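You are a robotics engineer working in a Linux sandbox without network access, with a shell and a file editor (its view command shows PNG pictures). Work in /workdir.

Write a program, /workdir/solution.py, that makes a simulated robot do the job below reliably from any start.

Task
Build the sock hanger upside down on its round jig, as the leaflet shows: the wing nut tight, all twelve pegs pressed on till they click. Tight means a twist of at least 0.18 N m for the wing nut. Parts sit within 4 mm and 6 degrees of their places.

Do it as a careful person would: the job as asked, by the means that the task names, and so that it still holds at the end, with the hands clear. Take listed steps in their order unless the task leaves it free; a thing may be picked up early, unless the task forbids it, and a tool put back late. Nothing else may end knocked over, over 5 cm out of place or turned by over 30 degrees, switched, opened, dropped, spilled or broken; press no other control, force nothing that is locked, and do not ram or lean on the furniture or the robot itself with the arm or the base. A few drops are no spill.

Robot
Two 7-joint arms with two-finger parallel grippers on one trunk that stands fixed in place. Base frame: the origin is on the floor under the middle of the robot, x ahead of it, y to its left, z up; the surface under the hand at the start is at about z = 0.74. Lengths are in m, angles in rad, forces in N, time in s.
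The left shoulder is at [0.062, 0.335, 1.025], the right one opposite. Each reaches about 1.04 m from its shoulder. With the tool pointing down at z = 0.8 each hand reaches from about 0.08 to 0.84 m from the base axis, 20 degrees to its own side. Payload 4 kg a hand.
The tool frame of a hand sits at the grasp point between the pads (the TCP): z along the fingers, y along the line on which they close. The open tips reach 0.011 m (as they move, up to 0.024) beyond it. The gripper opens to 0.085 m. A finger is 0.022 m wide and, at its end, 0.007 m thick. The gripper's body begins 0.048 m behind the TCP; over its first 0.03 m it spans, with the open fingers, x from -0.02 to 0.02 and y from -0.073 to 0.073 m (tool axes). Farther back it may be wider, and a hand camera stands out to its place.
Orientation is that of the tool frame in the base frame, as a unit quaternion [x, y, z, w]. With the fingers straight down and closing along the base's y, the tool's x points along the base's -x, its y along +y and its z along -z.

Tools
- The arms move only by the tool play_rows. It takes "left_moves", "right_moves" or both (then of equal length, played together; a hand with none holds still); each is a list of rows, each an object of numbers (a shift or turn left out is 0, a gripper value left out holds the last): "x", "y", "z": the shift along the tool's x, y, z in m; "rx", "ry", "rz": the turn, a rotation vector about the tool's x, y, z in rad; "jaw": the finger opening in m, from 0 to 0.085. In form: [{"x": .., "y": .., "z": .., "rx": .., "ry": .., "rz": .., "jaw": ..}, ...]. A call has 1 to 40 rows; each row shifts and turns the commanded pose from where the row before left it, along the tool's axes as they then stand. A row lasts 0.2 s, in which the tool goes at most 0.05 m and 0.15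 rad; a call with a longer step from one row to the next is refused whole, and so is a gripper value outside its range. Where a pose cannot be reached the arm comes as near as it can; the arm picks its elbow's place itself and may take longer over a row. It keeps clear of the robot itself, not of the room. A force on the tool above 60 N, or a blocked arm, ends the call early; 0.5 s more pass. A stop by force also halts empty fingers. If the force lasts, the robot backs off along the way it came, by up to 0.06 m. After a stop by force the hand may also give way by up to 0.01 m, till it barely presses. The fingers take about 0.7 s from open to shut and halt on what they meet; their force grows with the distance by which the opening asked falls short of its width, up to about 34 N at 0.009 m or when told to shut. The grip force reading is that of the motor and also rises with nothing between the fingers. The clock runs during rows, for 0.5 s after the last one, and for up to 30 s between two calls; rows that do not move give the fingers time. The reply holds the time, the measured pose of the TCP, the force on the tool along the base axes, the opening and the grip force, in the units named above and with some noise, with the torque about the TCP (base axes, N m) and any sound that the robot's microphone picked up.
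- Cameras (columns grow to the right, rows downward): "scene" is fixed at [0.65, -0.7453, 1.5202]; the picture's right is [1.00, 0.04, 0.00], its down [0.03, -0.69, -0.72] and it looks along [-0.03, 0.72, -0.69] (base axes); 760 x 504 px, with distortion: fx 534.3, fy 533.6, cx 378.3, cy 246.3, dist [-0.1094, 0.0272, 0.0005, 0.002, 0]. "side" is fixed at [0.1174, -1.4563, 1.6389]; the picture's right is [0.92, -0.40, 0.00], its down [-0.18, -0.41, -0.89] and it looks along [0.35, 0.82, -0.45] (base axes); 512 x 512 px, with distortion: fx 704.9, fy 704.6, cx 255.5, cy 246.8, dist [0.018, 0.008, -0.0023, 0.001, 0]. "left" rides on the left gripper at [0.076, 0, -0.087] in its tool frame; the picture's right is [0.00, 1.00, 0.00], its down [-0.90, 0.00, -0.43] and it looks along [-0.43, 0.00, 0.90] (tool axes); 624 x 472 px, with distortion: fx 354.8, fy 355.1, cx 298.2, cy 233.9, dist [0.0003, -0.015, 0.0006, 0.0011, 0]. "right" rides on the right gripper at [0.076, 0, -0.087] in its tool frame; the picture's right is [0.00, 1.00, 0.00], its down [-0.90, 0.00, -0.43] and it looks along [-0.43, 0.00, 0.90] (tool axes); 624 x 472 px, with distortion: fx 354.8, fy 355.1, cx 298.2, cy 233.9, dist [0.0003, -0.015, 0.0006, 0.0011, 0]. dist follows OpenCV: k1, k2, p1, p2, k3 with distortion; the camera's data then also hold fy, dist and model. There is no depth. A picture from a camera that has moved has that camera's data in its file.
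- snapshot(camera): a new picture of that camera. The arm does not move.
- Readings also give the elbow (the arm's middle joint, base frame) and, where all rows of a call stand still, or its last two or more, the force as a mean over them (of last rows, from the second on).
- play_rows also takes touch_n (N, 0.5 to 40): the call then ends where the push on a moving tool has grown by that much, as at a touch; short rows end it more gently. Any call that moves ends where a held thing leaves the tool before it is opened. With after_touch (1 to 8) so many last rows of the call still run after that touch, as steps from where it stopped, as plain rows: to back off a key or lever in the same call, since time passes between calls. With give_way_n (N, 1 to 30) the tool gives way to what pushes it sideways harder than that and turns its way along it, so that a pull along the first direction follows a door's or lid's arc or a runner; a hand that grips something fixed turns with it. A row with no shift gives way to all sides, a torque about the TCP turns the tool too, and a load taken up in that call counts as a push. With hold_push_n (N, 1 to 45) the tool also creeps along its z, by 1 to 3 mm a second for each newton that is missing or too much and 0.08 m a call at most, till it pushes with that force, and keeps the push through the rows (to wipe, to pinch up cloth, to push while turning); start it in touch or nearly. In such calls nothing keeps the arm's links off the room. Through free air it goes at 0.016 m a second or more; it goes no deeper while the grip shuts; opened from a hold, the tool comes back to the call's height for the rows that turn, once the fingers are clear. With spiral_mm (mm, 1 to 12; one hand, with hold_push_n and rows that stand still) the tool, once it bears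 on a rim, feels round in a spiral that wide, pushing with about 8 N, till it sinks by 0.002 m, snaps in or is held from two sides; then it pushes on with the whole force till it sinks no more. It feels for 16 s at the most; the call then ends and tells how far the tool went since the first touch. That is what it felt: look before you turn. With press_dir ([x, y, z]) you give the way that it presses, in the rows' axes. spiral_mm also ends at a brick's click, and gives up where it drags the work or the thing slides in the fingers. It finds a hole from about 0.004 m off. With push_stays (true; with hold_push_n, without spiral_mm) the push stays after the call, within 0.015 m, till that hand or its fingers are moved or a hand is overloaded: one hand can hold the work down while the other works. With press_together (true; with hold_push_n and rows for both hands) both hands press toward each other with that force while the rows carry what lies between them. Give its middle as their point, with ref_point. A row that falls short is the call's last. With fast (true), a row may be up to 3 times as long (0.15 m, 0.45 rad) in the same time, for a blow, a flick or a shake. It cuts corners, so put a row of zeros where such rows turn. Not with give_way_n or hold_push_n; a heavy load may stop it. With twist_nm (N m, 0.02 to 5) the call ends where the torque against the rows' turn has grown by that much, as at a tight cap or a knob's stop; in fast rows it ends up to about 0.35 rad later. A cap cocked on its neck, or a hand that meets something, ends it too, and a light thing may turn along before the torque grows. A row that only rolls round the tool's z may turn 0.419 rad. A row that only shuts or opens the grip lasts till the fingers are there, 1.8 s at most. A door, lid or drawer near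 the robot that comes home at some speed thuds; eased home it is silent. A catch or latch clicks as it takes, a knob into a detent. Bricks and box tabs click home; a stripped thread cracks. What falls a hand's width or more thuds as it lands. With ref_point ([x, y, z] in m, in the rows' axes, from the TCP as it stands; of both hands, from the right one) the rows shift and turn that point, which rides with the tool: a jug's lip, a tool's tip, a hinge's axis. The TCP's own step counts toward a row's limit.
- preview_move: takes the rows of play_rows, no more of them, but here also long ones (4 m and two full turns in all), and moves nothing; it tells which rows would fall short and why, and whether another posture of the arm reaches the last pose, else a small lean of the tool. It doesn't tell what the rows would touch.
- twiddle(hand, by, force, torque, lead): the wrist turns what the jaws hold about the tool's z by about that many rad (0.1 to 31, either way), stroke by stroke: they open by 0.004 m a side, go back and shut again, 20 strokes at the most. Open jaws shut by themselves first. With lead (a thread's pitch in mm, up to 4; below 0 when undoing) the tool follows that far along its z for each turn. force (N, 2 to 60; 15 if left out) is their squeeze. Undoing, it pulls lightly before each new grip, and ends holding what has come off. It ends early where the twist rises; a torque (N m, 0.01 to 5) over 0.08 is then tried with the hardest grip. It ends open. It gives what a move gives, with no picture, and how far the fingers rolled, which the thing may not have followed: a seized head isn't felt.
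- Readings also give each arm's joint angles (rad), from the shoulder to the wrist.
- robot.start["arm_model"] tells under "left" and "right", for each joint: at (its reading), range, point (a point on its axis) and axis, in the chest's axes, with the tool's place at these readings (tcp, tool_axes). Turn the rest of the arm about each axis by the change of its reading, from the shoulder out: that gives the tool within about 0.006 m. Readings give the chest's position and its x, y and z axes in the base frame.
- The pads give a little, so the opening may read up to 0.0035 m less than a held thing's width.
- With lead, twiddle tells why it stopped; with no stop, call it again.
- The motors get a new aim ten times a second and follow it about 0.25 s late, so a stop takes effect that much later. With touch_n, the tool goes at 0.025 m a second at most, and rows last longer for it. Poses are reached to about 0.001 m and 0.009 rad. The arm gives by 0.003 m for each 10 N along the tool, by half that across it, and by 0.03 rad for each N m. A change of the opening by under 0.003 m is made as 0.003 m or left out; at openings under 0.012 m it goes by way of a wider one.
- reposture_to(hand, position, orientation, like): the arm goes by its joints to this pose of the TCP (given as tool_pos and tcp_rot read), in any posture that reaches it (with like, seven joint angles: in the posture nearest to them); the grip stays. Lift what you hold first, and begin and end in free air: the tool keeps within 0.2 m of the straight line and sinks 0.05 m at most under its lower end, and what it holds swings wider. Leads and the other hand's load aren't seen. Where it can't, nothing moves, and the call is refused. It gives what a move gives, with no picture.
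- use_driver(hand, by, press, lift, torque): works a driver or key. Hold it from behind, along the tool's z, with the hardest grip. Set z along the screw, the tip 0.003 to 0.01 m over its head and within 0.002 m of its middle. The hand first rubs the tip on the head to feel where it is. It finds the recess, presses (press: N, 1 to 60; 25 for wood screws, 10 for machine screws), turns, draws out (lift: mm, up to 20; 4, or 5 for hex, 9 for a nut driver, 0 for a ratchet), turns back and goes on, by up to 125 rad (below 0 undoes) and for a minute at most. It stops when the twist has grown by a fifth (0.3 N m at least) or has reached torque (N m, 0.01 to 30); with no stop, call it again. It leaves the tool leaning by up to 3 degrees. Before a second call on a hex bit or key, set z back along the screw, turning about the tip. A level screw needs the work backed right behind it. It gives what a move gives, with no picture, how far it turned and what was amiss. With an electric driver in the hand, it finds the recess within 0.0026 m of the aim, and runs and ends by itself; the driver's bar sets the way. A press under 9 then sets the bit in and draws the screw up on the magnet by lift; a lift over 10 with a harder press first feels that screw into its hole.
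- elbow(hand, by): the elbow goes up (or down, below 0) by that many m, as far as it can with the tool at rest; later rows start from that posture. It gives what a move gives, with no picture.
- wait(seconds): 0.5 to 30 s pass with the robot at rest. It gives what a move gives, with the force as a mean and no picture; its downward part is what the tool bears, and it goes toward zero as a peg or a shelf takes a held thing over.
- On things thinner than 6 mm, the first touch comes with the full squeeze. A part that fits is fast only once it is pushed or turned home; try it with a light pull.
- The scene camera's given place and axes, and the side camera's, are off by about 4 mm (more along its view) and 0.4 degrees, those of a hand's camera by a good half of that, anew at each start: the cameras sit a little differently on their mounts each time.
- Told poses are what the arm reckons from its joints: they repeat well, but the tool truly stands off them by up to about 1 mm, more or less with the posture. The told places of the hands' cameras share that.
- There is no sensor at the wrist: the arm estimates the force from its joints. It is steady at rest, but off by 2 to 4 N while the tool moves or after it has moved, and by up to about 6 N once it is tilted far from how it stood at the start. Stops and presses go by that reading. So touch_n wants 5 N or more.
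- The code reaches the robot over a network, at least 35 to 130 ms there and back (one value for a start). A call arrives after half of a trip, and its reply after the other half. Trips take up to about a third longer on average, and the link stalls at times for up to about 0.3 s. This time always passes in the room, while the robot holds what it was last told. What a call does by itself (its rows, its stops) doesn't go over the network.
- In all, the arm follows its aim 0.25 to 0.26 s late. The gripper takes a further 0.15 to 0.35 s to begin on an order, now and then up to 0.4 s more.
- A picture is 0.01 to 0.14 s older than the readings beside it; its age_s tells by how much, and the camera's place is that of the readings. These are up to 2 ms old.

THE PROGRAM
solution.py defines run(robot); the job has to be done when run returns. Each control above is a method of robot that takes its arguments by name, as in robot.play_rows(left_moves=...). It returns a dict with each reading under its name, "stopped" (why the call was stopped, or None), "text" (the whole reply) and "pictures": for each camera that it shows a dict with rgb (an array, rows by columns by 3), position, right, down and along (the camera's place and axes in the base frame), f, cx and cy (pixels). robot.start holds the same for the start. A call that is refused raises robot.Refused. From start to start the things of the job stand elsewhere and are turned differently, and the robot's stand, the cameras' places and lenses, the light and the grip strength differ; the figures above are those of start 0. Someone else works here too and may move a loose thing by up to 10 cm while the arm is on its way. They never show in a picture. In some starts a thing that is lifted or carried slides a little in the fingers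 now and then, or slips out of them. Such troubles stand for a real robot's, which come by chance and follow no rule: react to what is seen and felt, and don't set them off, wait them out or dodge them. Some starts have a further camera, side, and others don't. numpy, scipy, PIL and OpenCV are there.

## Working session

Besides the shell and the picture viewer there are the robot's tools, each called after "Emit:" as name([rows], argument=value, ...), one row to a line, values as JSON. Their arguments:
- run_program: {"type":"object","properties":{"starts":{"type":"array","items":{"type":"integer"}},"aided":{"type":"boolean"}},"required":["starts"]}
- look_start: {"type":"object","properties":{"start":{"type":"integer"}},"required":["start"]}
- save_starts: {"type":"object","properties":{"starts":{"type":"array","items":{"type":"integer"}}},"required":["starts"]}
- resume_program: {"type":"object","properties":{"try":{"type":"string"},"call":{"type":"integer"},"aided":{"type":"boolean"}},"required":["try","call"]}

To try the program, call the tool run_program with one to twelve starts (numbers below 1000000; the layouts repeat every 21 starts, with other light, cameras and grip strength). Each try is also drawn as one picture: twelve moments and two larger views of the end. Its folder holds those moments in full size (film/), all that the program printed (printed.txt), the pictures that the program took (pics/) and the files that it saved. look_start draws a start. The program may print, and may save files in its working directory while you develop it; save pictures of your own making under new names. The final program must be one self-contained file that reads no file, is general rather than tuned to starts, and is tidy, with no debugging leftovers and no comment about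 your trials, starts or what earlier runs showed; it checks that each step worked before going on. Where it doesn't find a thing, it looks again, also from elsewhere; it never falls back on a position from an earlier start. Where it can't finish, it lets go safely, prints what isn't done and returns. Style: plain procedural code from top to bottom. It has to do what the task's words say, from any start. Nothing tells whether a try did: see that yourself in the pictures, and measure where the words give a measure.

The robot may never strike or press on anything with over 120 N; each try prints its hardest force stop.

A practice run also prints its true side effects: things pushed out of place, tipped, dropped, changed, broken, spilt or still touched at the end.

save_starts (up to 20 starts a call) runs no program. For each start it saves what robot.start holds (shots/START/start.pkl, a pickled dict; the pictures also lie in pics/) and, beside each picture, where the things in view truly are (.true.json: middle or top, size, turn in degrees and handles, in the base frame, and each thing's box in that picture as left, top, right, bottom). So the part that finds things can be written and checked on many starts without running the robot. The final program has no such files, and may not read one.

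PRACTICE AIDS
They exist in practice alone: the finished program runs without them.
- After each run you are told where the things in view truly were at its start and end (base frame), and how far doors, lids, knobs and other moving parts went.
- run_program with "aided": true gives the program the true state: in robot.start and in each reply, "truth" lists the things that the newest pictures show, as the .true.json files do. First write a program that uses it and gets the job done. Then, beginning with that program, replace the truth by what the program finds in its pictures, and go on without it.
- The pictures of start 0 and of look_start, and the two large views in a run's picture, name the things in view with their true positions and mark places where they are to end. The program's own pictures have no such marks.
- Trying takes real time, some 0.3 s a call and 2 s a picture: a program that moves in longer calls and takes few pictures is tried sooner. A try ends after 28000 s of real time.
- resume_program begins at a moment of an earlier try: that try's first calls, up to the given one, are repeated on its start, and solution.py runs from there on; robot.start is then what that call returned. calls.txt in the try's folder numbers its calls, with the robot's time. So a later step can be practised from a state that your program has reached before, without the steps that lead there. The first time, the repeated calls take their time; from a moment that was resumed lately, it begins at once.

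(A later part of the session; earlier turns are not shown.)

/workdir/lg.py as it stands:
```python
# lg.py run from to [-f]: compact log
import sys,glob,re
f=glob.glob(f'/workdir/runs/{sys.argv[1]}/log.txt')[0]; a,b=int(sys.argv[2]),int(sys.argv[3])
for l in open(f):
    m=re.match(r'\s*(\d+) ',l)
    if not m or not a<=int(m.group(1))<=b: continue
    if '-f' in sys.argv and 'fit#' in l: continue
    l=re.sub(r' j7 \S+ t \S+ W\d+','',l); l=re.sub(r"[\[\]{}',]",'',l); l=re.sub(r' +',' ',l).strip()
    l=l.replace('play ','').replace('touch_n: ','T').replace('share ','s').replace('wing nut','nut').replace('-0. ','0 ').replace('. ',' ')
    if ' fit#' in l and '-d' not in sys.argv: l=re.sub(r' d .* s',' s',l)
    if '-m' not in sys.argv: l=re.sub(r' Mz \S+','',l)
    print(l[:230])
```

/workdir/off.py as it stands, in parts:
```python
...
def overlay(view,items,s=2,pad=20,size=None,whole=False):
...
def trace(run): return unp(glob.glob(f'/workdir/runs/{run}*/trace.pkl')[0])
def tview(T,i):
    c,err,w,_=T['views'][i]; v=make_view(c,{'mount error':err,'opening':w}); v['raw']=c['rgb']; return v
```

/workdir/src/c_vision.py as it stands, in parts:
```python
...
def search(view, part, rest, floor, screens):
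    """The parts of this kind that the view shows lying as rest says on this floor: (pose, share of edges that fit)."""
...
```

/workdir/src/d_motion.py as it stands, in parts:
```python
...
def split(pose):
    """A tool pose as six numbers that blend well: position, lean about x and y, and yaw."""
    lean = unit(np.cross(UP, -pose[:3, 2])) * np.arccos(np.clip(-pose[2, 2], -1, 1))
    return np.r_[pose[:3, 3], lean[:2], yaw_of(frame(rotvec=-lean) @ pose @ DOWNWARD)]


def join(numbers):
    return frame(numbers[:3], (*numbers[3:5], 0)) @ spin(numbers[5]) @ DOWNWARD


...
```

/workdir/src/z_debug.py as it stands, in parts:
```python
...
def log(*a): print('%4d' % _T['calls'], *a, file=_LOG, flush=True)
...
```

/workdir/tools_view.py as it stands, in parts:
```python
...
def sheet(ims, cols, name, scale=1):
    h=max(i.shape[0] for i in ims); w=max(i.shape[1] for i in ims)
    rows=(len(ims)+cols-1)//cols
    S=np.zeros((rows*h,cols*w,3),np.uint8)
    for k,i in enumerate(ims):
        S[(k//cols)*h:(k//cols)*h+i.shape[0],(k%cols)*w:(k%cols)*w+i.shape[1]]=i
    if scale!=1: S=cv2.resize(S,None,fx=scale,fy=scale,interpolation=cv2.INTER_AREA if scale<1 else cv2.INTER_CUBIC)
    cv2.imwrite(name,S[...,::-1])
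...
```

```bash
cd /workdir && for s in 3 4; do f=runs/023_start$s/log.txt; c=$(grep "> straighten" $f | awk '{print $1}'); python lg.py 023_start$s $((c-30)) $((c+60)) | awk '/> fill/{exit} / hub v/||/straighten/' | cut -c1-100; echo; done; python lg.py 023_start2 466 476 -d | grep -v "^4.. hub" | cut -c1-130 | head -24; python lg.py 023_start3 431 439 -d | cut -c1-130; python lg.py 023_start3 488 488 -d;python lg.py 023_start6 406 406 -d; python lg.py 023_start6 531 531 -d; grep " 161 loose" runs/023_start10/log.txt | grep -o "('w.*"
```

```text
258 hub v73 685.7 -2.8 28.7 2.5 2.4 0.9 1.4 0.1 1.7 s 68699695
264 hub v74 685.7 -1.8 28.8 2 1.9 0.6 1.4 0.5 1.9 s 79699894
270 hub v75 686 -2.7 29.3 0.9 1.3 -0.9 0.3 -0.4 0.5 s 79899795
286 hub v76 685 -2.2 25.6 1.7 -0.1 -2.2 -0.7 -1.8 -1.2 s 71795955
286 > straighten_arms right
288 hub v77 685.7 -2.6 26.3 -1.5 -1.2 -2.7 -2 -2.7 -2 s 59992973
290 hub v78 684.8 -2 26.6 -1.9 -1.6 -2.9 -2.4 -3 -2.2 s 58969994

261 hub v69 685.2 -2.8 27.5 3.6 3.1 2.4 2.4 1.5 0.8 s 88998695
267 hub v70 685.1 -1.8 27.3 3.6 3.1 2.7 2.5 2.3 1.2 s 99999485
273 hub v71 685 -2.2 27.4 3.7 3.1 2.6 2 1.9 0.7 s 89998995
286 hub v72 684.6 -2.2 26.9 3.7 3.3 2.1 2.7 2.3 1.7 s 89986945
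286 > straighten_arms right
288 hub v73 685.1 -2.8 27 3.8 3.2 2.7 2.2 2.1 0.8 s 89999934
290 hub v74 684.9 -2.1 27.1 3.7 3.1 2.7 2 2.1 0.8 s 88929994
312 hub v75 685.1 -2.8 26.5 1.4 3.1 3 2 1.1 1.2 s 99998994
314 hub v76 684.5 -2.3 26.6 1.1 2.8 2.9 1.7 1 1.1 s 91929994
328 hub v77 685 -3.1 26.5 1.2 2.4 2.7 1.3 0.9 1 s 99998994
330 hub v78 684.5 -2.3 26.5 1.2 2.4 2.8 1.3 1 1.1 s 81929994

466 r 25 665.1 -280.1 861.3 91.8 -32 0.2 F -0.6 -0.3 0.2 w 28.1
467 fit#127 v110 peg 665.5 -314.9 751.5 90.5 0 -0.1 d -1.1 0 0 -1 0 0 s0.98
468 r 3 665.1 -287.7 849.3 90.7 -32 0.2 F -0.3 0.9 -0.7 w 28.1
469 r 3 665 -305.3 823.2 90.8 -32 0.2 F 0.3 0.4 -0.8 w 28.1 T14
470 r 3 665.3 -307.2 819.5 89.8 -32 -0.7 F 0.8 -0.3 -0.2 w 28.1
471 r 1 665.3 -307.2 819.5 89.8 -32 -0.7 F 0.6 -0.4 -0.2 w 12.1
472 r 11 665.6 -307.6 978.7 90.7 -32 0.2 F -0.4 -0.2 -1.5 w 12.1
472 > press_on right peg
472 > line_up right peg
473 r 26 801.1 60.5 978.7 -152.4 -32 0.2 F 2.6 0.3 0.3 w 12.1
474 fit#128 v111 peg held 807.7 63.3 910.8 -152.6 0.2 0.3 d -0.7 0 -0.2 0.1 0.2 -0.1 s0.55
474 fit#129 v111 peg held 807.8 63.4 912.4 -152.7 0.3 0.2 d 0.2 0 -1.5 0.2 0.2 -0.1 s0.41
474 fit#130 v111 peg held 807.8 63.4 912.5 -152.7 0.3 0.2 d 0.2 0 -1.5 0.2 0.2 -0.1 s0.42
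474 fit#131 v111 peg held 807 63 916.4 -152.5 -4.4 0.2 d 5.3 0 -2.8 0 7.6 0 s0.12
474 fit#132 v111 peg held 804.2 61.7 912.3 -152.5 -8.4 0.4 d 3.6 -0.3 1.5 -0.1 3.6 -0.1 s0.46
474 fit#133 v111 peg held 818 68.7 913.9 -152.6 11.9 0.2 d 0.6 0 -1.6 0.2 -0.1 -0.1 s0.12
474 fit#134 v111 peg held 808.7 63.9 913.6 -152.7 1.1 0.2 d 1.1 0 -2.4 0.3 -11 -0.1 s0.58
475 r 8 800.9 60.4 915.6 -152 -31.9 -0.3 F -0.5 -0.2 2.3 w 12.1
476 fit#135 v112 peg held 807.3 64 847.4 -152.2 0.3 -0.3 d 0.1 -0.1 0 0.1 0.2 0 s0.25
476 fit#136 v112 peg held 807.4 64 847.1 -152.2 0.4 -0.3 d -0.1 0 0.2 0.1 0.3 0 s0.36
476 fit#137 v112 peg held 807.4 64 847.2 -152.2 0.4 -0.3 d 0 0 0.1 0.1 0.3 0 s0.25
476 fit#138 v112 peg held 807.5 63.9 847.2 -152.2 0.4 -0.2 d -0.1 0 0.2 0 12.3 0 s0.39
476 fit#139 v112 peg held 803.2 61.7 843.5 -152.2 -8.7 -0.2 d 1 0 6.1 0.1 3.2 0 s0.16
476 fit#140 v112 peg held 818.2 69.6 852.3 -152.2 10.5 -0.3 d 4.2 0 -2.2 0 -1.6 0 s0.12
431 fit#167 v112 peg held 808.7 59.8 847.3 -154.1 0.2 0.1 d -0.1 -0.1 0.1 -0.1 0 0 s0.53
431 fit#168 v112 peg held 808.9 59.8 845.1 -154.1 0.2 0.1 d -1.3 0 1.9 -0.2 0 0 s0.21
431 fit#169 v112 peg held 808.9 59.8 844.7 -154.1 0.1 0.1 d -1.5 0 2.2 -0.2 -0.1 0 s0.21
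431 fit#170 v112 peg held 812.3 61.5 839.2 -154.2 2.9 0 d -4.6 0 7.2 0 14.7 0 s0.38
431 fit#171 v112 peg held 809.9 60.5 856.2 -154 3.8 0.2 d 3.6 -0.3 -7.9 -0.2 15.6 0 s0.71
431 fit#172 v112 peg held 812.4 61.6 846.6 -154.3 5.4 0 d -1.9 0 0.3 0 -6.8 0 s0.68
431 fit#173 v112 peg held 812.5 61.5 849.6 -154.1 9.1 0.1 d -3.3 0 -3.7 -0.1 -3.1 0.1 s0.21
431 hub v112 685.9 -0.2 28.1 -4.1 -2.7 -3.6 -3.1 -3.8 -2.5 s 00800000
431 lined True 0.5 12.8 0.4
432 r 6 795.8 53.8 911.7 -154.8 -40.2 -0.4 F -5.5 -1.2 6.2 w 12.1
433 r 4 796 54 911.7 -154.7 -40.5 -0.3 F -7.3 -2.2 10.6 w 12.1
434 r 4 796 54.2 911.6 -154.7 -40.9 -0.3 F -7.8 -2.4 14.5 w 12.1
435 r 4 796.7 54.7 911.5 -154.7 -41.1 -0.4 F -8.7 -2.2 18.3 w 12.1
436 r 4 798.1 55.6 911.1 -154.7 -41.5 -0.4 F -8.3 -2.0 21.2 w 12.1
437 r 5 798.2 56.3 911.5 -154.7 -41.4 -0.5 F -2.2 0.1 0.7 w 12.1
437 pressed 5.4 6.7 1.6 6.4
437 > line_up right peg
438 r 6 796.4 53.3 980.6 -155 -39.7 -0.1 F -1.5 1.1 -0.3 w 12.1
439 fit#174 v113 peg held 809.1 58.4 910.2 -154.6 -0.8 0.5 d 0.6 0.1 0.1 -0.1 -0.5 -0.1 s0.18
439 fit#175 v113 peg held 807.7 58 898.7 -154.6 -3 0.3 d -6 0 9.4 0 -2.7 0 s0.12
439 fit#176 v113 peg held 808.4 58.3 905.3 -154.6 -2 0.3 d -2.2 0 4.1 0 -1.7 0 s0.21
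439 fit#177 v113 peg held 796.8 52.9 910.5 -154.6 -12.5 0.3 d -0.5 -0.1 -0.7 -0.1 -0.2 0 s0.13
439 fit#178 v113 peg held 807.4 57.8 897.6 -154.6 -3.4 0.3 d -6.7 0 10.3 0 8.9 0 s0.05
439 fit#179 v113 peg held 800 54.3 908.9 -154.6 -9.6 0.3 d -1 0 0.6 0 -21.3 0 s0.08
439 fit#180 v113 peg held 810 59 914.6 -154.7 5.5 0.3 d -1.4 0 -6.2 0.1 -6.2 -0.1 s0.50
439 hub v113 685.8 0 28.4 -4.1 -2.5 -3.6 -3.1 -3.8 -2.5 s 00800000
439 lined False 2.1 75.5 0.6
439 > give_back right
439 > put_down right peg
488 fit#214 v123 peg 555.3 -313.8 751.4 90 0 0 d -1.1 0.6 0 -1.7 0 0 s0.36
488 > note_loss
488 > survey right
406 fit#112 v91 peg 664.5 -264.7 750.5 -88.7 0.1 0.1 d -1.1 1 0 1.2 0 0 s0.42
406 > note_loss
406 > survey right
531 fit#151 v122 peg 664.5 -360.3 750.4 -89.3 0.1 0.1 d -1.3 1 0 1.1 0 0 s0.43
531 > note_loss
531 > survey right
('w', 731, -200, 741, 109, 0.8)]Exception ignored on flushing sys.stdout:
BrokenPipeError: [Errno 32] Broken pipe
```

```bash
cd /workdir && python - <<'EOF'
exec(open('/workdir/off.py').read())
ims=[]
for run,ids in (('023_start2',(128,135)),('023_start3',(167,214)),('023_start6',(112,))):
    T=trace(run)
    for i in ids:
        f=T['fits'][i]; ims.append(overlay(tview(T,f['views'][0]),[(f['part'],f['out'],f['others'])],size=480,pad=18))
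sheet(ims,5,'tmp/a.png')
EOF
```

```text
(no output)
```

View /workdir/tmp/a.png

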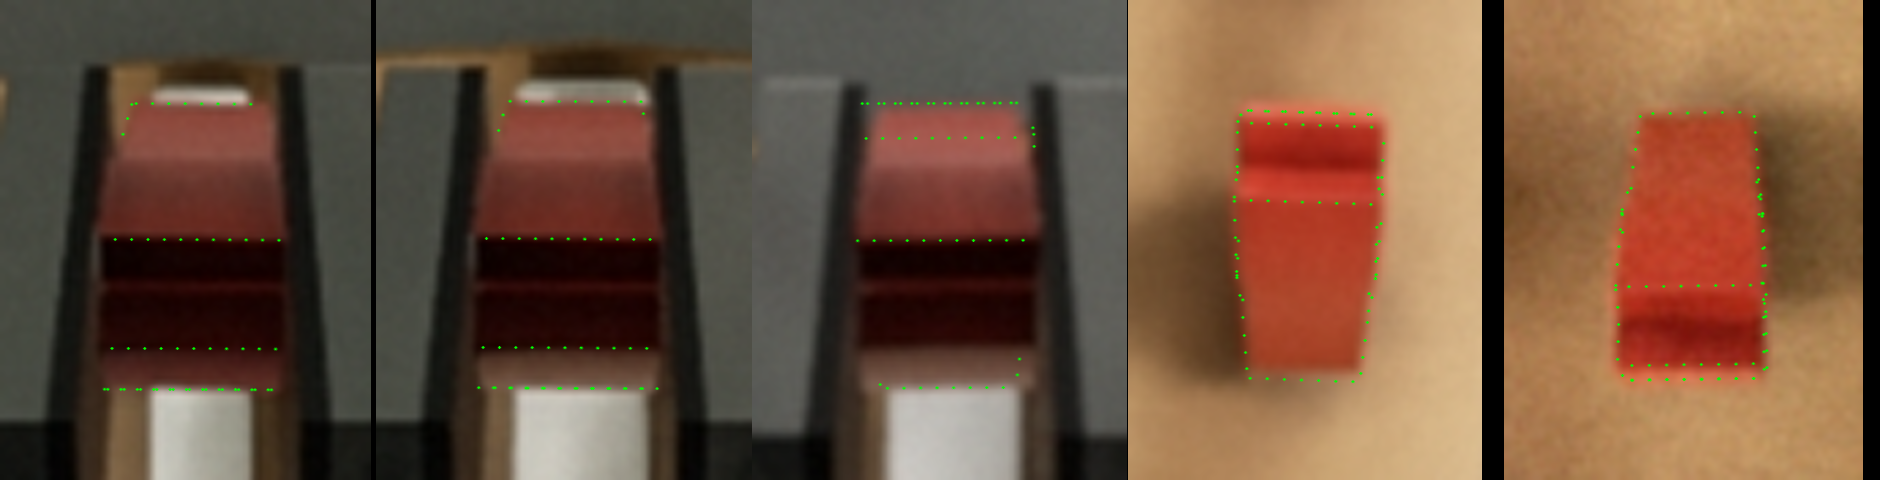

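```bash
cd /workdir && cat > hs.py <<'EOF'
# held statistics: first firm fit after each pick; prints outliers
import sys,glob,re,numpy as np
for f in sorted(sum((glob.glob(f'/workdir/runs/{a}*/log.txt') for a in sys.argv[1:]),[])):
    out=[]; seen=set(); n=0
    for l in open(f):
        m=re.search(r'(\d+) +fit#(\d+) v(\d+) (.*) held \[.*?\] d \[(.*?)\] share (\S+)',l)
        if m and m.group(3) not in seen:
            seen.add(m.group(3)); d=np.array(m.group(5).split(),float); s=float(m.group(6)); n+=1
            if s<0.5 or abs(d[[0,2]]).max()>1.3 or abs(d[4])>1.2: out.append('c%s#%s %s x%.1f z%.1f r%.1f s%.2f'%(m.group(1),m.group(2),m.group(4)[0],d[0],d[2],d[4],s))
    print(f.split('/')[-2],n,' | '.join(out))
EOF
python hs.py 023 020_start4 020_start5 020_start10; grep -h "left the tool" runs/02[03]*/log.txt | cut -c1-90
```

```text
020_start10 12 
020_start4 37 c116#55 a x-1.2 z1.0 r1.7 s0.85 | c159#71 a x-1.4 z-0.0 r0.2 s0.85 | c213#104 w x-0.5 z0.6 r0.2 s0.45 | c313#176 p x-1.7 z2.6 r0.5 s0.51 | c329#180 p x1.2 z-2.0 r-1.0 s0.63 | c331#183 p x-3.1 z4.9 r0.5 s0.62
020_start5 24 c59#27 a x-0.3 z0.5 r1.4 s0.92 | c86#41 a x-0.5 z-0.1 r1.4 s0.71 | c113#55 a x0.0 z0.1 r2.1 s0.84 | c161#87 c x2.4 z-5.6 r-1.0 s0.40 | c173#94 w x-2.3 z2.3 r0.7 s0.57 | c178#100 w x1.0 z-1.2 r0.3 s0.44
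023_start10 25 c45#6 a x-0.1 z0.1 r0.7 s0.20
023_start2 63 c39#2 a x-1.4 z-0.1 r0.2 s0.73 | c149#33 a x-1.6 z-0.1 r0.3 s0.82 | c363#99 p x-0.0 z-0.0 r-0.0 s0.45 | c476#135 p x0.1 z0.0 r0.2 s0.25 | c489#143 p x-0.8 z-0.2 r0.1 s0.47
023_start3 70 c81#18 a x-1.7 z-0.1 r0.2 s0.86 | c103#26 a x-1.4 z-0.1 r0.2 s0.54 | c132#39 a x-1.6 z-0.1 r0.4 s0.81 | c299#99 p x-0.9 z-0.2 r0.1 s0.32 | c301#106 p x0.2 z0.2 r0.4 s0.44 | c325#118 p x-0.1 z0.2 r0.3 s0.49 | c427#153 p x0.5 z0.1 r0.6 s0.33 | c439#174 p x0.6 z0.1 r-0.5 s0.18 | c452#182 p x-1.0 z-0.1 r0.3 s0.34 | c454#189 p x-0.0 z0.0 r0.1 s0.46 | c456#196 p x-0.0 z0.0 r0.0 s0.49 | c477#206 p x-0.1 z0.0 r-0.0 s0.41 | c528#221 p x-1.4 z-0.2 r-0.4 s0.94
023_start4 59 c65#13 a x-0.3 z0.5 r1.5 s0.73 | c475#121 p x0.2 z-0.0 r-0.1 s0.47
023_start5 67 c331#104 p x0.1 z0.1 r0.4 s0.32 | c335#118 p x-0.2 z0.1 r-0.2 s0.37 | c427#141 p x-0.3 z-0.1 r-0.1 s0.43 | c484#169 p x0.1 z-0.1 r-0.0 s0.46
023_start6 58 c374#99 p x-1.8 z-0.3 r0.3 s0.82 | c482#128 p x-0.1 z0.0 r-0.0 s0.49 | c499#137 p x-0.7 z-0.1 r0.3 s0.49
  24     play l 37 [731.9 -17.4 898.  -42.4  13.3   4.1] F [0.6, -2.1, 0.7] Mz -0.02 w 0.0
  23     play l 9 [539.  279.6 893.9  89.2  14.9  -0.3] F [0.1, 0.0, 2.1] Mz -0.1 w 0.0 j7
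  84     play l 11 [703.7 179.6 893.   87.5  -5.1   0.3] F [1.7, 0.1, 0.5] Mz -0.2 w 0.0 j
  75     play l 30 [686.1 233.5 900.4 117.1   9.8  -4.2] F [-1.3, -0.1, 1.2] Mz 0.14 w 0.0
 113     play l 9 [810.7 205.6 867.5 133.4 -15.   -0.1] F [0.9, -3.4, 0.0] Mz -0.01 w 0.0 
 390     play r 11 [ 555.4 -270.3  977.9  -91.5  -15.3    0.1] F [-0.5, 0.5, -0.8] Mz -0.0
```

```bash
cd /workdir && ls src runs | head -80 && wc -l src/*.py && cat src/a_base.py src/b_models.py src/c_vision.py
```

```text
runs:
002_start0
003_start0
004_start0
005_start0
006_start10
006_start13
006_start14
006_start16
006_start17
006_start3
007_start0
008_start0
009_start0
010_start0
011_start0
012_start0
013_start0
014_start0
015_start0
016_start0
017_start0
018_start0
019_start0
019_start1
020_start10
020_start19
020_start2
020_start3
020_start4
020_start5
020_start6
020_start7
021_start19
021_start4
022_start19
023_start10
023_start2
023_start3
023_start4
023_start5
023_start6

src:
a_base.py
b_models.py
c_vision.py
d_motion.py
e_find.py
f_plan.py
g_handle.py
h_job.py
z_debug.py
  161 src/a_base.py
  128 src/b_models.py
  225 src/c_vision.py
  140 src/d_motion.py
  182 src/e_find.py
  184 src/f_plan.py
  151 src/g_handle.py
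  225 src/h_job.py
   84 src/z_debug.py
 1480 total
"""Builds the sock hanger on its jig: six arms, the cover, the wing nut, then the inner and the outer pegs.

Every part is found in the hand cameras' pictures by fitting its shape to the edges seen there.
Poses are 4 x 4 matrices in the base frame; lengths are in m, except that shapes are drawn in mm.
"""
import functools
import itertools

import cv2
import numpy as np
from scipy.spatial.transform import Rotation

MM = 0.001
DEG = np.pi / 180
UP = np.array([0.0, 0.0, 1.0])


# ---------------------------------------------------------------- frames

def frame(position=(0, 0, 0), rotvec=(0, 0, 0)):
    pose = np.eye(4)
    pose[:3, :3] = cv2.Rodrigues(np.array(rotvec, float))[0]
    pose[:3, 3] = position
    return pose


def spin(angle):
    return frame(rotvec=(0, 0, angle))


def raised(pose, height):
    return frame(height * UP) @ pose


def inv(pose):
    back = np.eye(4)
    back[:3, :3] = pose[:3, :3].T
    back[:3, 3] = -pose[:3, :3].T @ pose[:3, 3]
    return back


def apply(pose, points):
    return np.asarray(points, float) @ pose[:3, :3].T + pose[:3, 3]


def rotvec_of(pose):
    return Rotation.from_matrix(pose[:3, :3]).as_rotvec()


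def length(vectors):
    return np.linalg.norm(vectors, axis=-1)


def unit(vectors):
    return vectors / np.maximum(length(vectors), 1e-12)[..., None]


def azimuth(vector):
    return np.arctan2(vector[1], vector[0])


def level_way(angle):
    return np.array([np.cos(angle), np.sin(angle), 0.0])


def yaw_of(pose):
    return azimuth(pose[:3, 0])


def is_upright(pose):
    return pose[2, 2] > 0.95


def without(items, item):
    return [other for other in items if other is not item]


def nearest_turn(angle, wanted, period=2 * np.pi):
    return angle + period * np.round((wanted - angle) / period)


# ---------------------------------------------------------------- shapes

def circle(radius, x=0.0, y=0.0, corners=16):
    angles = 2 * np.pi * np.arange(corners) / corners
    return np.stack([x + radius * np.cos(angles), y + radius * np.sin(angles)], 1)


def turned(outline, angle):
    return np.array(outline, float) @ spin(angle)[:2, :2].T


def loop(outline, z):
    return [(x, y, z) for x, y in list(outline) + [outline[0]]]


def prism(outline, low, high, top=None):
    return np.array([loop(outline, low)[:-1], loop(outline if top is None else top, high)[:-1]], float)


def box(x0, x1, y0, y1, low, high):
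    return prism([(x0, y0), (x1, y0), (x1, y1), (x0, y1)], low, high)


def plate(profile, half_thickness, side=1):
    """A flat solid drawn in the x-z plane, mirrored in x where side is -1."""
    return prism(profile, -half_thickness, half_thickness)[..., [0, 2, 1]] * (side, 1, 1)


def shape(solids=(), lines=()):
    """A body made of convex solids (two rings of corners each) and of lines that show on it."""
    corners, edges, sides, planes, starts, marks = [], [], [], [], [], []
    for solid in solids:
        count, first, face = solid.shape[1], len(corners), len(planes)
        low, high = solid * MM
        normals = np.r_[np.cross(np.roll(low, -1, 0) - high, np.roll(high, -1, 0) - low),
                        [np.cross(ring, np.roll(ring, -1, 0)).sum(0) for ring in (low, high)]]
        anchors = np.r_[low, low[:1], high[:1]]
        normals = unit(normals * np.sign(((anchors - solid.mean((0, 1)) * MM) * normals).sum(1))[:, None])
        starts.append(face)
        planes += list(np.c_[normals, -(normals * anchors).sum(1)])
        corners += list(low) + list(high)
        for i in range(count):
            j = (i + 1) % count
            edges += [(first + i, first + j), (first + count + i, first + count + j), (first + j, first + count + j)]
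            sides += [(face + i, face + count), (face + i, face + count + 1), (face + i, face + j)]
    dots = [np.linspace(corners[a], corners[b], int(length(corners[a] - corners[b]) / (6 * MM)) + 2) for a, b in edges]
    dots += [solid.mean((0, 1))[None] * MM for solid in solids]
    for line in lines:
        marks += [(len(corners) + i, len(corners) + i + 1) for i in range(len(line) - 1)]
        corners += list(np.array(line, float) * MM)
    return {"solids": [solid.reshape(-1, 3) * MM for solid in solids], "corners": np.array(corners),
            "edges": np.array(edges, int).reshape(-1, 2), "sides": np.array(sides, int).reshape(-1, 2),
            "planes": np.array(planes).reshape(-1, 4), "starts": np.array(starts, int),
            "marks": np.array(marks, int).reshape(-1, 2),
            "dots": np.unique(np.concatenate(dots + [np.zeros((0, 3))]).round(5), axis=0)}


def first_hit(body, eye, points):
    """Where the rays from the eye to the points first meet the body, as a share of their length."""
    if not body["solids"] or not len(points):
        return np.full(len(points), np.inf)
    normals = body["planes"][:, :3]
    rate = (points - eye) @ normals.T
    share = -(normals @ eye + body["planes"][:, 3]) / np.where(np.abs(rate) < 1e-12, 1e-12, rate)
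    enter = np.maximum.reduceat(np.where(rate <= -1e-12, share, 0), body["starts"], axis=1)
    leave = np.minimum.reduceat(np.where(rate > -1e-12, share, np.inf), body["starts"], axis=1)
    return np.where(enter < leave, enter, np.inf).min(1)


def gap_between(body, pose, other, other_pose, enough=0.02):
    """The free space between two bodies, counted up to enough; below zero where they overlap."""
    gap = enough
    for solid, dots, relative in ((body, other["dots"], inv(pose) @ other_pose),
                                  (other, body["dots"], inv(other_pose) @ pose)):
        dots = apply(relative, dots)
        dots = dots[((dots > solid["corners"].min(0) - enough) & (dots < solid["corners"].max(0) + enough)).all(1)]
        if len(dots):
            heights = dots @ solid["planes"][:, :3].T + solid["planes"][:, 3]
            gap = min(gap, np.maximum.reduceat(heights, solid["starts"], axis=1).min())
    return gap


# ---------------------------------------------------------------- the hanger's parts and the jig

JIG_HEIGHT = 82.5 * MM
JIG_RADIUS = 154 * MM
PIN_RADIUS = 21 * MM
BOLT_TOP = 34.9 * MM
ARM_HEIGHT = 11 * MM
STUD_TOP = 20.2 * MM
STUDS = (63.5 * MM, 116 * MM)
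COVER_HEIGHT = 9.2 * MM
PEG_HEIGHT = 68 * MM
BOARD_HEIGHT = 10.5 * MM


def hub_shape():
    block = [(28.35, -6.8), (37.3, -12.4), (39.4, 0), (37.3, 12.4), (28.35, 6.8)]
    blocks = [turned(block, (30 + 60 * k) * DEG) for k in range(6)]
    pins = circle(PIN_RADIUS / MM, corners=6)
    solids = [prism(outline, 0, 7.46) for outline in blocks]
    solids += [prism(circle(3, *pin, corners=8), 0, 9.9) for pin in pins] + [prism(circle(4), 0, 33.9)]
    lines = [loop(outline, 7.46) for outline in blocks] + [loop(circle(2.13, *pin, corners=12), 10.9) for pin in pins]
    return shape(solids, lines + [loop(circle(3.06, corners=12), 34.9)])


def arm_shape(low):
    solids = [prism(circle(7.05), low, 10.7), box(5.5, 129.7, -6.27, 6.27, low, 10.7)]
    solids += [prism(circle(2.8, x / MM, corners=12), 10.7, 19.9) for x in STUDS]
    return shape(solids, [loop(circle(3.6), 10.3)])


def peg_shape():
    solids = [prism(circle(6.63), 0, 10.5), box(-2, 2, -4.7, 4.7, 10.5, 38)]
    lever = [[(8.6, 13.2), (11, 13.6), (7.4, 38.3), (2, 38.3)], [(0, 38.3), (7.4, 38.3), (7.2, 55.3), (0, 55.3)],
             [(0, 55.3), (7.2, 55.3), (3.7, 66.7), (2.9, 67.9), (0, 64.3)]]
    lips = [[(side * 3.1, -5.3, 67.9), (side * 3.1, 5.3, 67.9)] for side in (-1, 1)]
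    return shape(solids + [plate(profile, 5.8, side) for profile in lever for side in (-1, 1)], lips)


def nut_shape():
    wing = [(7, 2.4), (16.2, 5.6), (21.8, 14.1), (20.3, 21.8), (14.1, 21.8), (7, 12.8)]
    solids = [prism(circle(8.1, corners=24), 0, 12.4, circle(8.8, corners=24))]
    return shape(solids + [plate(wing, 2.24, side) for side in (-1, 1)], [loop(circle(4.3), 11.7)])


def cover_shape():
    return shape([prism(circle(26.5, corners=48), 0, 9.2)], [loop(circle(4.5), 8.5)])


def excess(more, less, low, high):
    return np.clip(((more - less) / (more + less + 20) - low) / (high - low), 0, 1)


def tints(rgb):
    """For each colour of part, a picture that is about 1 higher on such a part than beside it."""
    red, green, blue = np.moveaxis(rgb, 2, 0)
    return {"red": excess(red, green + np.maximum(green - blue, 0), 0.04, 0.28), "blue": excess(blue, red, 0.08, 0.35),
            "yellow": excess(green, blue, 0.15, 0.6), "white": np.log(rgb.min(2) + 10) / 0.4}


def lying(tip, roll):
    return frame(rotvec=(tip * DEG, 0, 0)) @ spin(roll * DEG)


# Of each kind of part: "period" is the turn after which it looks the same, "turns" are the ways in which it may sit
# in its place, and "rests" those in which it may lie about. A fallen one is gripped by "pinch" (point in mm, width)
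# and rights itself from a tilt of "slack" degrees. An arm's sides are in shade, so only its "top" stands out.
HUB = {"name": "hub", "body": hub_shape(), "tint": None}
HUB_DISC = {"name": "hub", "body": shape([prism(circle(41, corners=48), 0, 6)]), "tint": "blue", "period": 6 * DEG,
            "middle": (0, 0, 3 * MM)}
ARM = {"name": "arm", "count": 6, "body": arm_shape(0), "top": arm_shape(10), "tint": "white", "middle": (61 * MM, 0, 5.5 * MM),
       "period": 360 * DEG, "turns": [0], "rests": [np.eye(4), lying(90, 0), lying(-90, 0)],
       "pinch": ((63.5, 0, 23), 0.0056), "slack": 35}
COVER = {"name": "cover", "count": 1, "body": cover_shape(), "tint": "blue", "middle": (0, 0, 4.6 * MM),
         "period": 6 * DEG, "turns": range(0, 360, 30), "rests": [np.eye(4)],
         "pinch": ((0, 0, 4.6), 0.053), "slack": 40}
NUT = {"name": "wing nut", "count": 1, "body": nut_shape(), "tint": "yellow", "middle": (0, 0, 9 * MM),
       "period": 180 * DEG, "turns": range(0, 360, 15), "rests": [np.eye(4), lying(87, 17), lying(87, -17)],
       "pinch": ((0, 0, 16), 0.0425), "slack": 12}
PEG = {"name": "peg", "count": 12, "body": peg_shape(), "tint": "red", "middle": (0, 0, 34 * MM),
       "period": 180 * DEG, "turns": [0, 180], "rests": [np.eye(4), lying(91, 0), lying(95, 90)],
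       "pinch": ((0, 0, 48), 0.0127), "slack": 0}
JIG = shape([prism(circle(JIG_RADIUS / MM, corners=48), -13, 0)])
BOARD_PATCH = shape([box(-28, 28, -28, 28, -10.5, -4)])


# ---------------------------------------------------------------- the hands

OPEN = 0.085
MOUNT = frame((0.0755, 0, -0.0872), (0, -25.5 * DEG, 0)) @ spin(90 * DEG)


def tip_length(opening):
    """How far the finger tips reach beyond the TCP; they swing on links."""
    return np.sqrt(0.05715 ** 2 - (opening / 2 - 0.0055) ** 2) - 0.03275


def finger_solids(opening):
    inner, tip = opening / 2 / MM, tip_length(opening) / MM
    links = [(inner + 3, tip - 38), (inner + 14, tip - 37), (inner + 33, tip - 44), (68, -70), (7, -84)]
    links = np.array([[(side * (14.5 + 0.085 * (tip - 37 - z)), y, z) for y, z in links] for side in (-1, 1)])
    finger = [box(-11, 11, inner, inner + 7, tip - 38, tip), box(-9, 9, inner + 7, inner + 13.5, tip - 40, tip - 6), links]
    palm = plate([(-20, -48), (20, -48), (43, -85), (-43, -85)], 16)[..., [1, 0, 2]]
    return [solid * (1, side, 1) for solid in finger for side in (-1, 1)] + [palm]


@functools.lru_cache(maxsize=None)
def hand_shape(opening):
    camera = plate([(35, -127), (77, -116), (99, -106), (89, -83), (64, -93), (35, -115)], 16)
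    return shape(finger_solids(opening) + [camera, box(-20, 20, -68, 68, -100, -70), box(-57, -30, -20, 20, -122, -84),
                                           prism(circle(40, corners=12), -350, -100), box(30, 80, -48, 48, -172, -138)])


def pads_shape():
    """The edges of the two wide open pads, as the hand's own camera sees them."""
    lines, tip, root = [], 10.8, -26.6
    for side in (-1, 1):
        face, seam, back = side * 42.55, side * 44.05, side * 49.15
        lines += [[(11, back, tip - 3), (11, back, root + 1)], [(11, seam, tip - 3), (11, seam, root + 1)],
                  [(11, back - 0.7 * side, root), (11, seam + 0.7 * side, root)],
                  [(-11, face, tip - 4), (-11, face, root + 1)], [(8, face, tip), (-8, face, tip)],
                  [(-11, face + 0.4 * side, root), (-11, face + 2.5 * side, root)],
                  [(10.5, back - side, tip - 2.8), (10.5, face + side, tip - 2.8)]]
    return shape(lines=lines)


PADS = {"name": "pads", "body": pads_shape(), "tint": None}


# ---------------------------------------------------------------- fitting shapes to pictures

OUTLINE_BIAS = 0.4  # pixels by which blur and glare may move a whole outline in or out


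def make_view(picture, hand):
    told = np.eye(4)
    left, _, right = np.linalg.svd(np.array([picture["right"], picture["down"], picture["along"]]).T)
    told[:3, :3], told[:3, 3] = left @ right, picture["position"]
    tool = told @ inv(MOUNT)
    rgb = cv2.GaussianBlur(np.asarray(picture["rgb"], np.float32), (0, 0), 0.6)
    return {"rgb": rgb, "tints": tints(rgb), "tool": tool, "camera": tool @ hand["mount error"] @ MOUNT,
            "focal": np.array([picture["f"], picture.get("fy", picture["f"])]), "centre": (picture["cx"], picture["cy"]),
            "dist": picture.get("dist", np.zeros(5)), "fingers": shape(finger_solids(hand["opening"]))}


def project(view, points):
    seen = apply(inv(view["camera"]), points)
    flat = np.clip(seen[..., :2] / np.maximum(seen[..., 2:], 1e-3), -1.6, 1.6)
    x, y = flat[..., 0], flat[..., 1]
    k1, k2, p1, p2, k3 = view["dist"]
    r2 = x * x + y * y
    gain = 1 + r2 * (k1 + r2 * (k2 + r2 * k3))
    return np.stack([x * gain + 2 * p1 * x * y + p2 * (r2 + 2 * x * x),
                     y * gain + p1 * (r2 + 2 * y * y) + 2 * p2 * x * y], -1) * view["focal"] + view["centre"]


def sample(image, pixels, border=cv2.BORDER_REPLICATE):
    if not pixels.size:
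        return np.zeros(pixels.shape[:-1] + image.shape[2:], np.float32)
    return cv2.remap(image, pixels.astype(np.float32), None, cv2.INTER_LINEAR, borderMode=border)


def visible_edges(view, part, pose, others):
    """Points, 3 pixels apart, on the lines and the outline of a part, with the way across the edge at each."""
    body = part["top"] if part is ARM and is_upright(pose) else part["body"]
    eye = apply(inv(pose), view["camera"][:3, 3])
    facing = body["planes"][:, :3] @ eye + body["planes"][:, 3] > 0
    outline = (facing[body["sides"][:, 0]] != facing[body["sides"][:, 1]]) & (part["tint"] is not None)
    pairs = np.r_[body["edges"][outline], body["marks"]]
    outward = np.r_[body["planes"][body["sides"][outline], :3].sum(1), np.zeros((len(body["marks"]), 3))]
    pixels = project(view, apply(pose, body["corners"]))
    spans = np.minimum(length(pixels[pairs[:, 0]] - pixels[pairs[:, 1]]), 600)
    ends = np.cumsum(spans)
    at = np.arange(1.5, ends[-1], 3.0)
    which = np.searchsorted(ends, at)
    first, last = body["corners"][pairs[which, 0]], body["corners"][pairs[which, 1]]
    points = last + (first - last) * ((ends[which] - at) / spans[which])[:, None]
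    distance = length(points - eye)
    across = unit(np.cross(last - first, points - eye)) * (distance / view["focal"][0])[:, None]
    across *= np.where((across * outward[which]).sum(1) < 0, -1, 1)[:, None]
    on_outline = which < outline.sum()
    free = np.isinf(np.minimum(first_hit(body, eye, points + 0.7 * across), first_hit(body, eye, points + 2.5 * across)))
    keep = np.where(on_outline, free, first_hit(body, eye, points) > 1 - MM / distance)
    for other, other_pose, same_colour in others:
        relative = inv(other_pose) @ pose
        for side in (-3, 3):
            hit = first_hit(other, apply(relative, eye), apply(relative, points[keep] + side * across[keep]))
            keep[keep] = np.isinf(hit) if same_colour else hit > 1 - MM / distance[keep]
    where = project(view, apply(pose, points))
    normal = project(view, apply(pose, points + across)) - where
    along = unit(project(view, apply(pose, points + 1e-4 * unit(last - first))) - where)
    normal = unit(normal - along * (normal * along).sum(1, keepdims=True))
    keep &= ((where > 4) & (where < np.array(view["rgb"].shape[1::-1]) - 5)).all(1)
    return {"points": points[keep], "where": where[keep], "normal": normal[keep], "outline": on_outline[keep],
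            "leeway": np.maximum(1, 0.55 * MM * view["focal"][0] / distance[keep])}


def match_edges(view, part, edges, width):
    """For each edge point, the pixel on the picture's edge that goes with it, and how much that counts."""
    steps = np.arange(-width - 2, width + 2.01, 0.5)
    normal = edges["normal"]
    line = edges["where"][:, None] + steps[None, :, None] * normal[:, None]
    profile = sum(sample(view["rgb"], line + k * normal[:, None, ::-1] * (-1, 1)) for k in (-1, 0, 1)) / 3
    slope = length(profile[:, 2:] - profile[:, :-2]) / np.sqrt(profile.mean((1, 2)) / 120 + 0.05)[:, None]
    if part["tint"]:
        tint = np.pad(sample(view["tints"][part["tint"]], line), ((0, 0), (3, 3)), "edge")
        slope *= np.where(edges["outline"][:, None], np.clip((tint[:, :-8] - tint[:, 8:]) / 0.25, 0, 1), 1)
    middle, steps = slope[:, 1:-1], steps[2:-2]
    merit = middle / (middle + 25)
    rows = np.arange(len(normal))
    shifts = np.mgrid[-width:width + 1, -width:width + 1].reshape(2, -1).T
    shifts = shifts[length(shifts) <= width]
    votes = merit[rows, np.round((shifts @ normal.T - steps[0]) * 2).astype(int)].sum(1)
    expected = normal @ shifts[np.argmax(votes * (1 - 0.2 * (length(shifts) / width) ** 2))]
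    merit *= (middle >= slope[:, :-2]) & (middle >= slope[:, 2:])
    merit *= np.exp(-0.5 * ((steps - expected[:, None]) / (1 + width / 3)) ** 2)
    best = merit.argmax(1)
    before, peak, after = (slope[rows, best + k] for k in range(3))
    offset = steps[best] + 0.25 * np.clip((before - after) / np.minimum(before - 2 * peak + after, -1e-6), -1, 1)
    weight = np.where(merit[rows, best] > 0, np.clip((peak - 4) / 12, 0, 1), 0)
    return edges["where"] + offset[:, None] * normal, weight


def fit(sights, poses_for, spread, widths):
    """Sets unknowns, expected within their spread of zero, so that modelled edges meet those in the pictures.

    Each sight is (view, part, bodies that may hide it); poses_for gives each sight's pose for the unknowns.
    Gives the unknowns and, for each sight, the share of its edges that fit (in the worst direction) and their number.
    """
    x = np.zeros(len(spread))
    for width in widths:
        found = []
        for (view, part, others), pose in zip(sights, poses_for(x * spread)):
            edges = visible_edges(view, part, pose, others)
            found.append((view, edges, *match_edges(view, part, edges, width)))
        if not any(len(weight) for *_, weight in found):
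            return x * spread, np.zeros(len(sights)), np.zeros(len(sights))

        def misses(unknowns):
            return np.concatenate([((project(view, apply(pose, edges["points"])) - target) * edges["normal"]).sum(1)
                                   for (view, edges, target, _), pose in zip(found, poses_for(unknowns * spread))])

        weight = np.concatenate([weight for *_, weight in found])
        miss = misses(x)
        slopes = np.stack([(misses(x + 0.01 * step) - miss) / 0.01 for step in np.eye(len(x))], 1)
        outlines = np.concatenate([edges["outline"] for _, edges, _, _ in found])
        slopes = np.c_[slopes, OUTLINE_BIAS * outlines]
        trust = weight
        for scale in np.geomspace(width, max(0.35, width / 8), 8):
            change = -np.linalg.solve(slopes.T @ (slopes * trust[:, None]) + np.eye(len(x) + 1),
                                      slopes.T @ (trust * miss) + np.r_[x, 0])
            trust = weight / (1 + ((miss + slopes @ change) / scale) ** 2)
        x = x + change[:-1]
    leeway = np.concatenate([edges["leeway"] for _, edges, _, _ in found])
    counts = np.array([len(weight) for *_, weight in found])
    good = np.split(weight * (np.abs(miss + slopes @ change) < leeway), np.cumsum(counts)[:-1])
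    ways = circle(1, corners=24)[:12]
    facing = [(edges["normal"] @ ways.T) ** 2 for _, edges, _, _ in found]
    shares = [((fits @ faces + 1.5 * fits.sum() / (len(fits) + 6)) / (faces.sum(0) + 1.5)).min() for fits, faces in zip(good, facing)]
    return x * spread, np.array(shares), counts


def best_fit(result):
    return result[1]


def locate(views, part, pose, spread, others=(), pivot=None, widths=(10, 6, 3, 2, 2)):
    """Refines a part's pose; spread is in mm and degrees about the pivot. Also gives the share of edges that fit."""
    pivot = frame(apply(pose, part.get("middle", (0, 0, 0)))) if pivot is None else pivot

    def poses_for(x):
        return [pivot @ frame(x[:3] * MM, x[3:] * DEG) @ inv(pivot) @ pose] * len(views)

    sights = [(view, part, [(view["fingers"], view["tool"], False), *others]) for view in views]
    x, shares, counts = fit(sights, poses_for, np.array(spread, float), widths)
    return poses_for(x)[0], np.average(shares, weights=counts + 1)


# ---------------------------------------------------------------- searching pictures for parts

CELL = 2 * MM


def paint(image, outlines, value):
    for corners in outlines:
        cv2.fillConvexPoly(image, cv2.convexHull(np.round(corners * 16).astype(np.int32)), value, cv2.LINE_8, 4)
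    return image


def footprint(body, pose, size):
    """The body seen from straight above, less its hole, on a grid of 2 * size + 1 cells a side."""
    def cells(points):
        return (apply(pose, points)[:, :2] / CELL + size) * 4 + 1.5

    image = paint(np.zeros((8 * size + 4,) * 2, np.float32), [cells(solid) for solid in body["solids"]], 1)
    if len(body["marks"]) > 2 and is_upright(pose):
        paint(image, [cells(body["corners"][body["marks"][:, 0]])], 0)
    return cv2.resize(image, None, fx=0.25, fy=0.25, interpolation=cv2.INTER_AREA)


def likely_places(view, part, rest, floor, screens):
    """Poses, best first, in which the part's footprint matches its colour; it lies as rest says, on this floor."""
    free = np.ones(view["rgb"].shape[:2], np.float32)
    for body, pose in [(view["fingers"], view["tool"]), *screens]:
        paint(free, [project(view, apply(pose, solid)) for solid in body["solids"]], 0)
    free = cv2.erode(free, np.ones((5, 5), np.uint8))
    eye, axis = view["camera"][:3, 3], view["camera"][:3, 2]
    half = min(0.36, 1.1 * (eye[2] - floor) + 0.04)
    steps = np.arange(-half, half, CELL)
    grid = np.stack([*np.meshgrid(steps, steps), 0 * np.outer(steps, steps)], -1)
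    grid += eye + axis * (floor - eye[2]) / min(axis[2], -0.7) * (1, 1, 0) + UP * (floor - eye[2])
    corners = apply(rest, part["body"]["corners"])
    height = np.ptp(corners[:, 2])
    layers = [project(view, grid + UP * z) for z in np.arange(7 * MM, max(height - 0.015, 8 * MM), 0.02)]
    known = np.min([sample(free, layer, cv2.BORDER_CONSTANT) for layer in layers], 0)
    tint = np.min([sample(view["tints"][part["tint"]], layer) for layer in layers], 0)
    tint -= tint.mean()
    centred = frame(-np.r_[apply(rest, part["middle"])[:2], corners[:, 2].min()]) @ rest
    size = int(length(apply(centred, part["body"]["corners"])[:, :2]).max() / CELL) + 5
    best, best_turn = np.zeros_like(tint), np.zeros_like(tint)
    period = part["period"] if is_upright(rest) else 2 * np.pi
    for turn in np.arange(0, period - 1e-6, 5 * DEG if size > 25 else 15 * DEG):
        inside = footprint(part["body"], spin(turn) @ centred, size)
        window = cv2.dilate(inside, cv2.getStructuringElement(cv2.MORPH_ELLIPSE, (9, 9)))
        count, total, squares, covered, on_part = (
            cv2.filter2D(image, -1, kernel, borderType=cv2.BORDER_CONSTANT)
            for image, kernel in ((known, window), (known * tint, window), (known * tint * tint, window),
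                                  (known, inside), (known * tint, inside)))
        count = np.maximum(count, 1)
        variance = np.maximum(covered - covered ** 2 / count, 1) * (np.abs(squares - total ** 2 / count) + 0.03 * count)
        match = (on_part - covered * total / count) / np.sqrt(variance) * np.clip(covered / inside.sum() / 0.7, 0, 1)
        best_turn = np.where(match > best, turn, best_turn)
        best = np.maximum(best, match)
    peaks = np.argwhere((best == cv2.dilate(best, np.ones((11, 11), np.uint8))) & (best > 0.45))
    return [frame(grid[i, j]) @ spin(best_turn[i, j]) @ centred for i, j in sorted(peaks, key=lambda p: -best[tuple(p)])]


def search(view, part, rest, floor, screens):
    """The parts of this kind that the view shows lying as rest says on this floor: (pose, share of edges that fit)."""
    middle, others = frame(part["middle"]), [(body, pose, False) for body, pose in screens]
    if part is ARM:
        tries = [frame((slide, 0, 0)) for slide in (-7 * MM, 0, 7 * MM)]
    elif part is PEG and is_upright(rest):
        tries = [spin(turn * DEG) for turn in range(0, 180, 30)]
    else:
        tries = [np.eye(4)]
    found = []
    for place in likely_places(view, part, rest, floor, screens)[:20]:
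        fits = [locate([view], part, place @ middle @ change @ inv(middle), (3, 3, 0.3, 0.2, 0.2, 10), others,
                       widths=(5, 3, 2, 2)) for change in tries]
        found.append(max(fits, key=best_fit))
    return found
```

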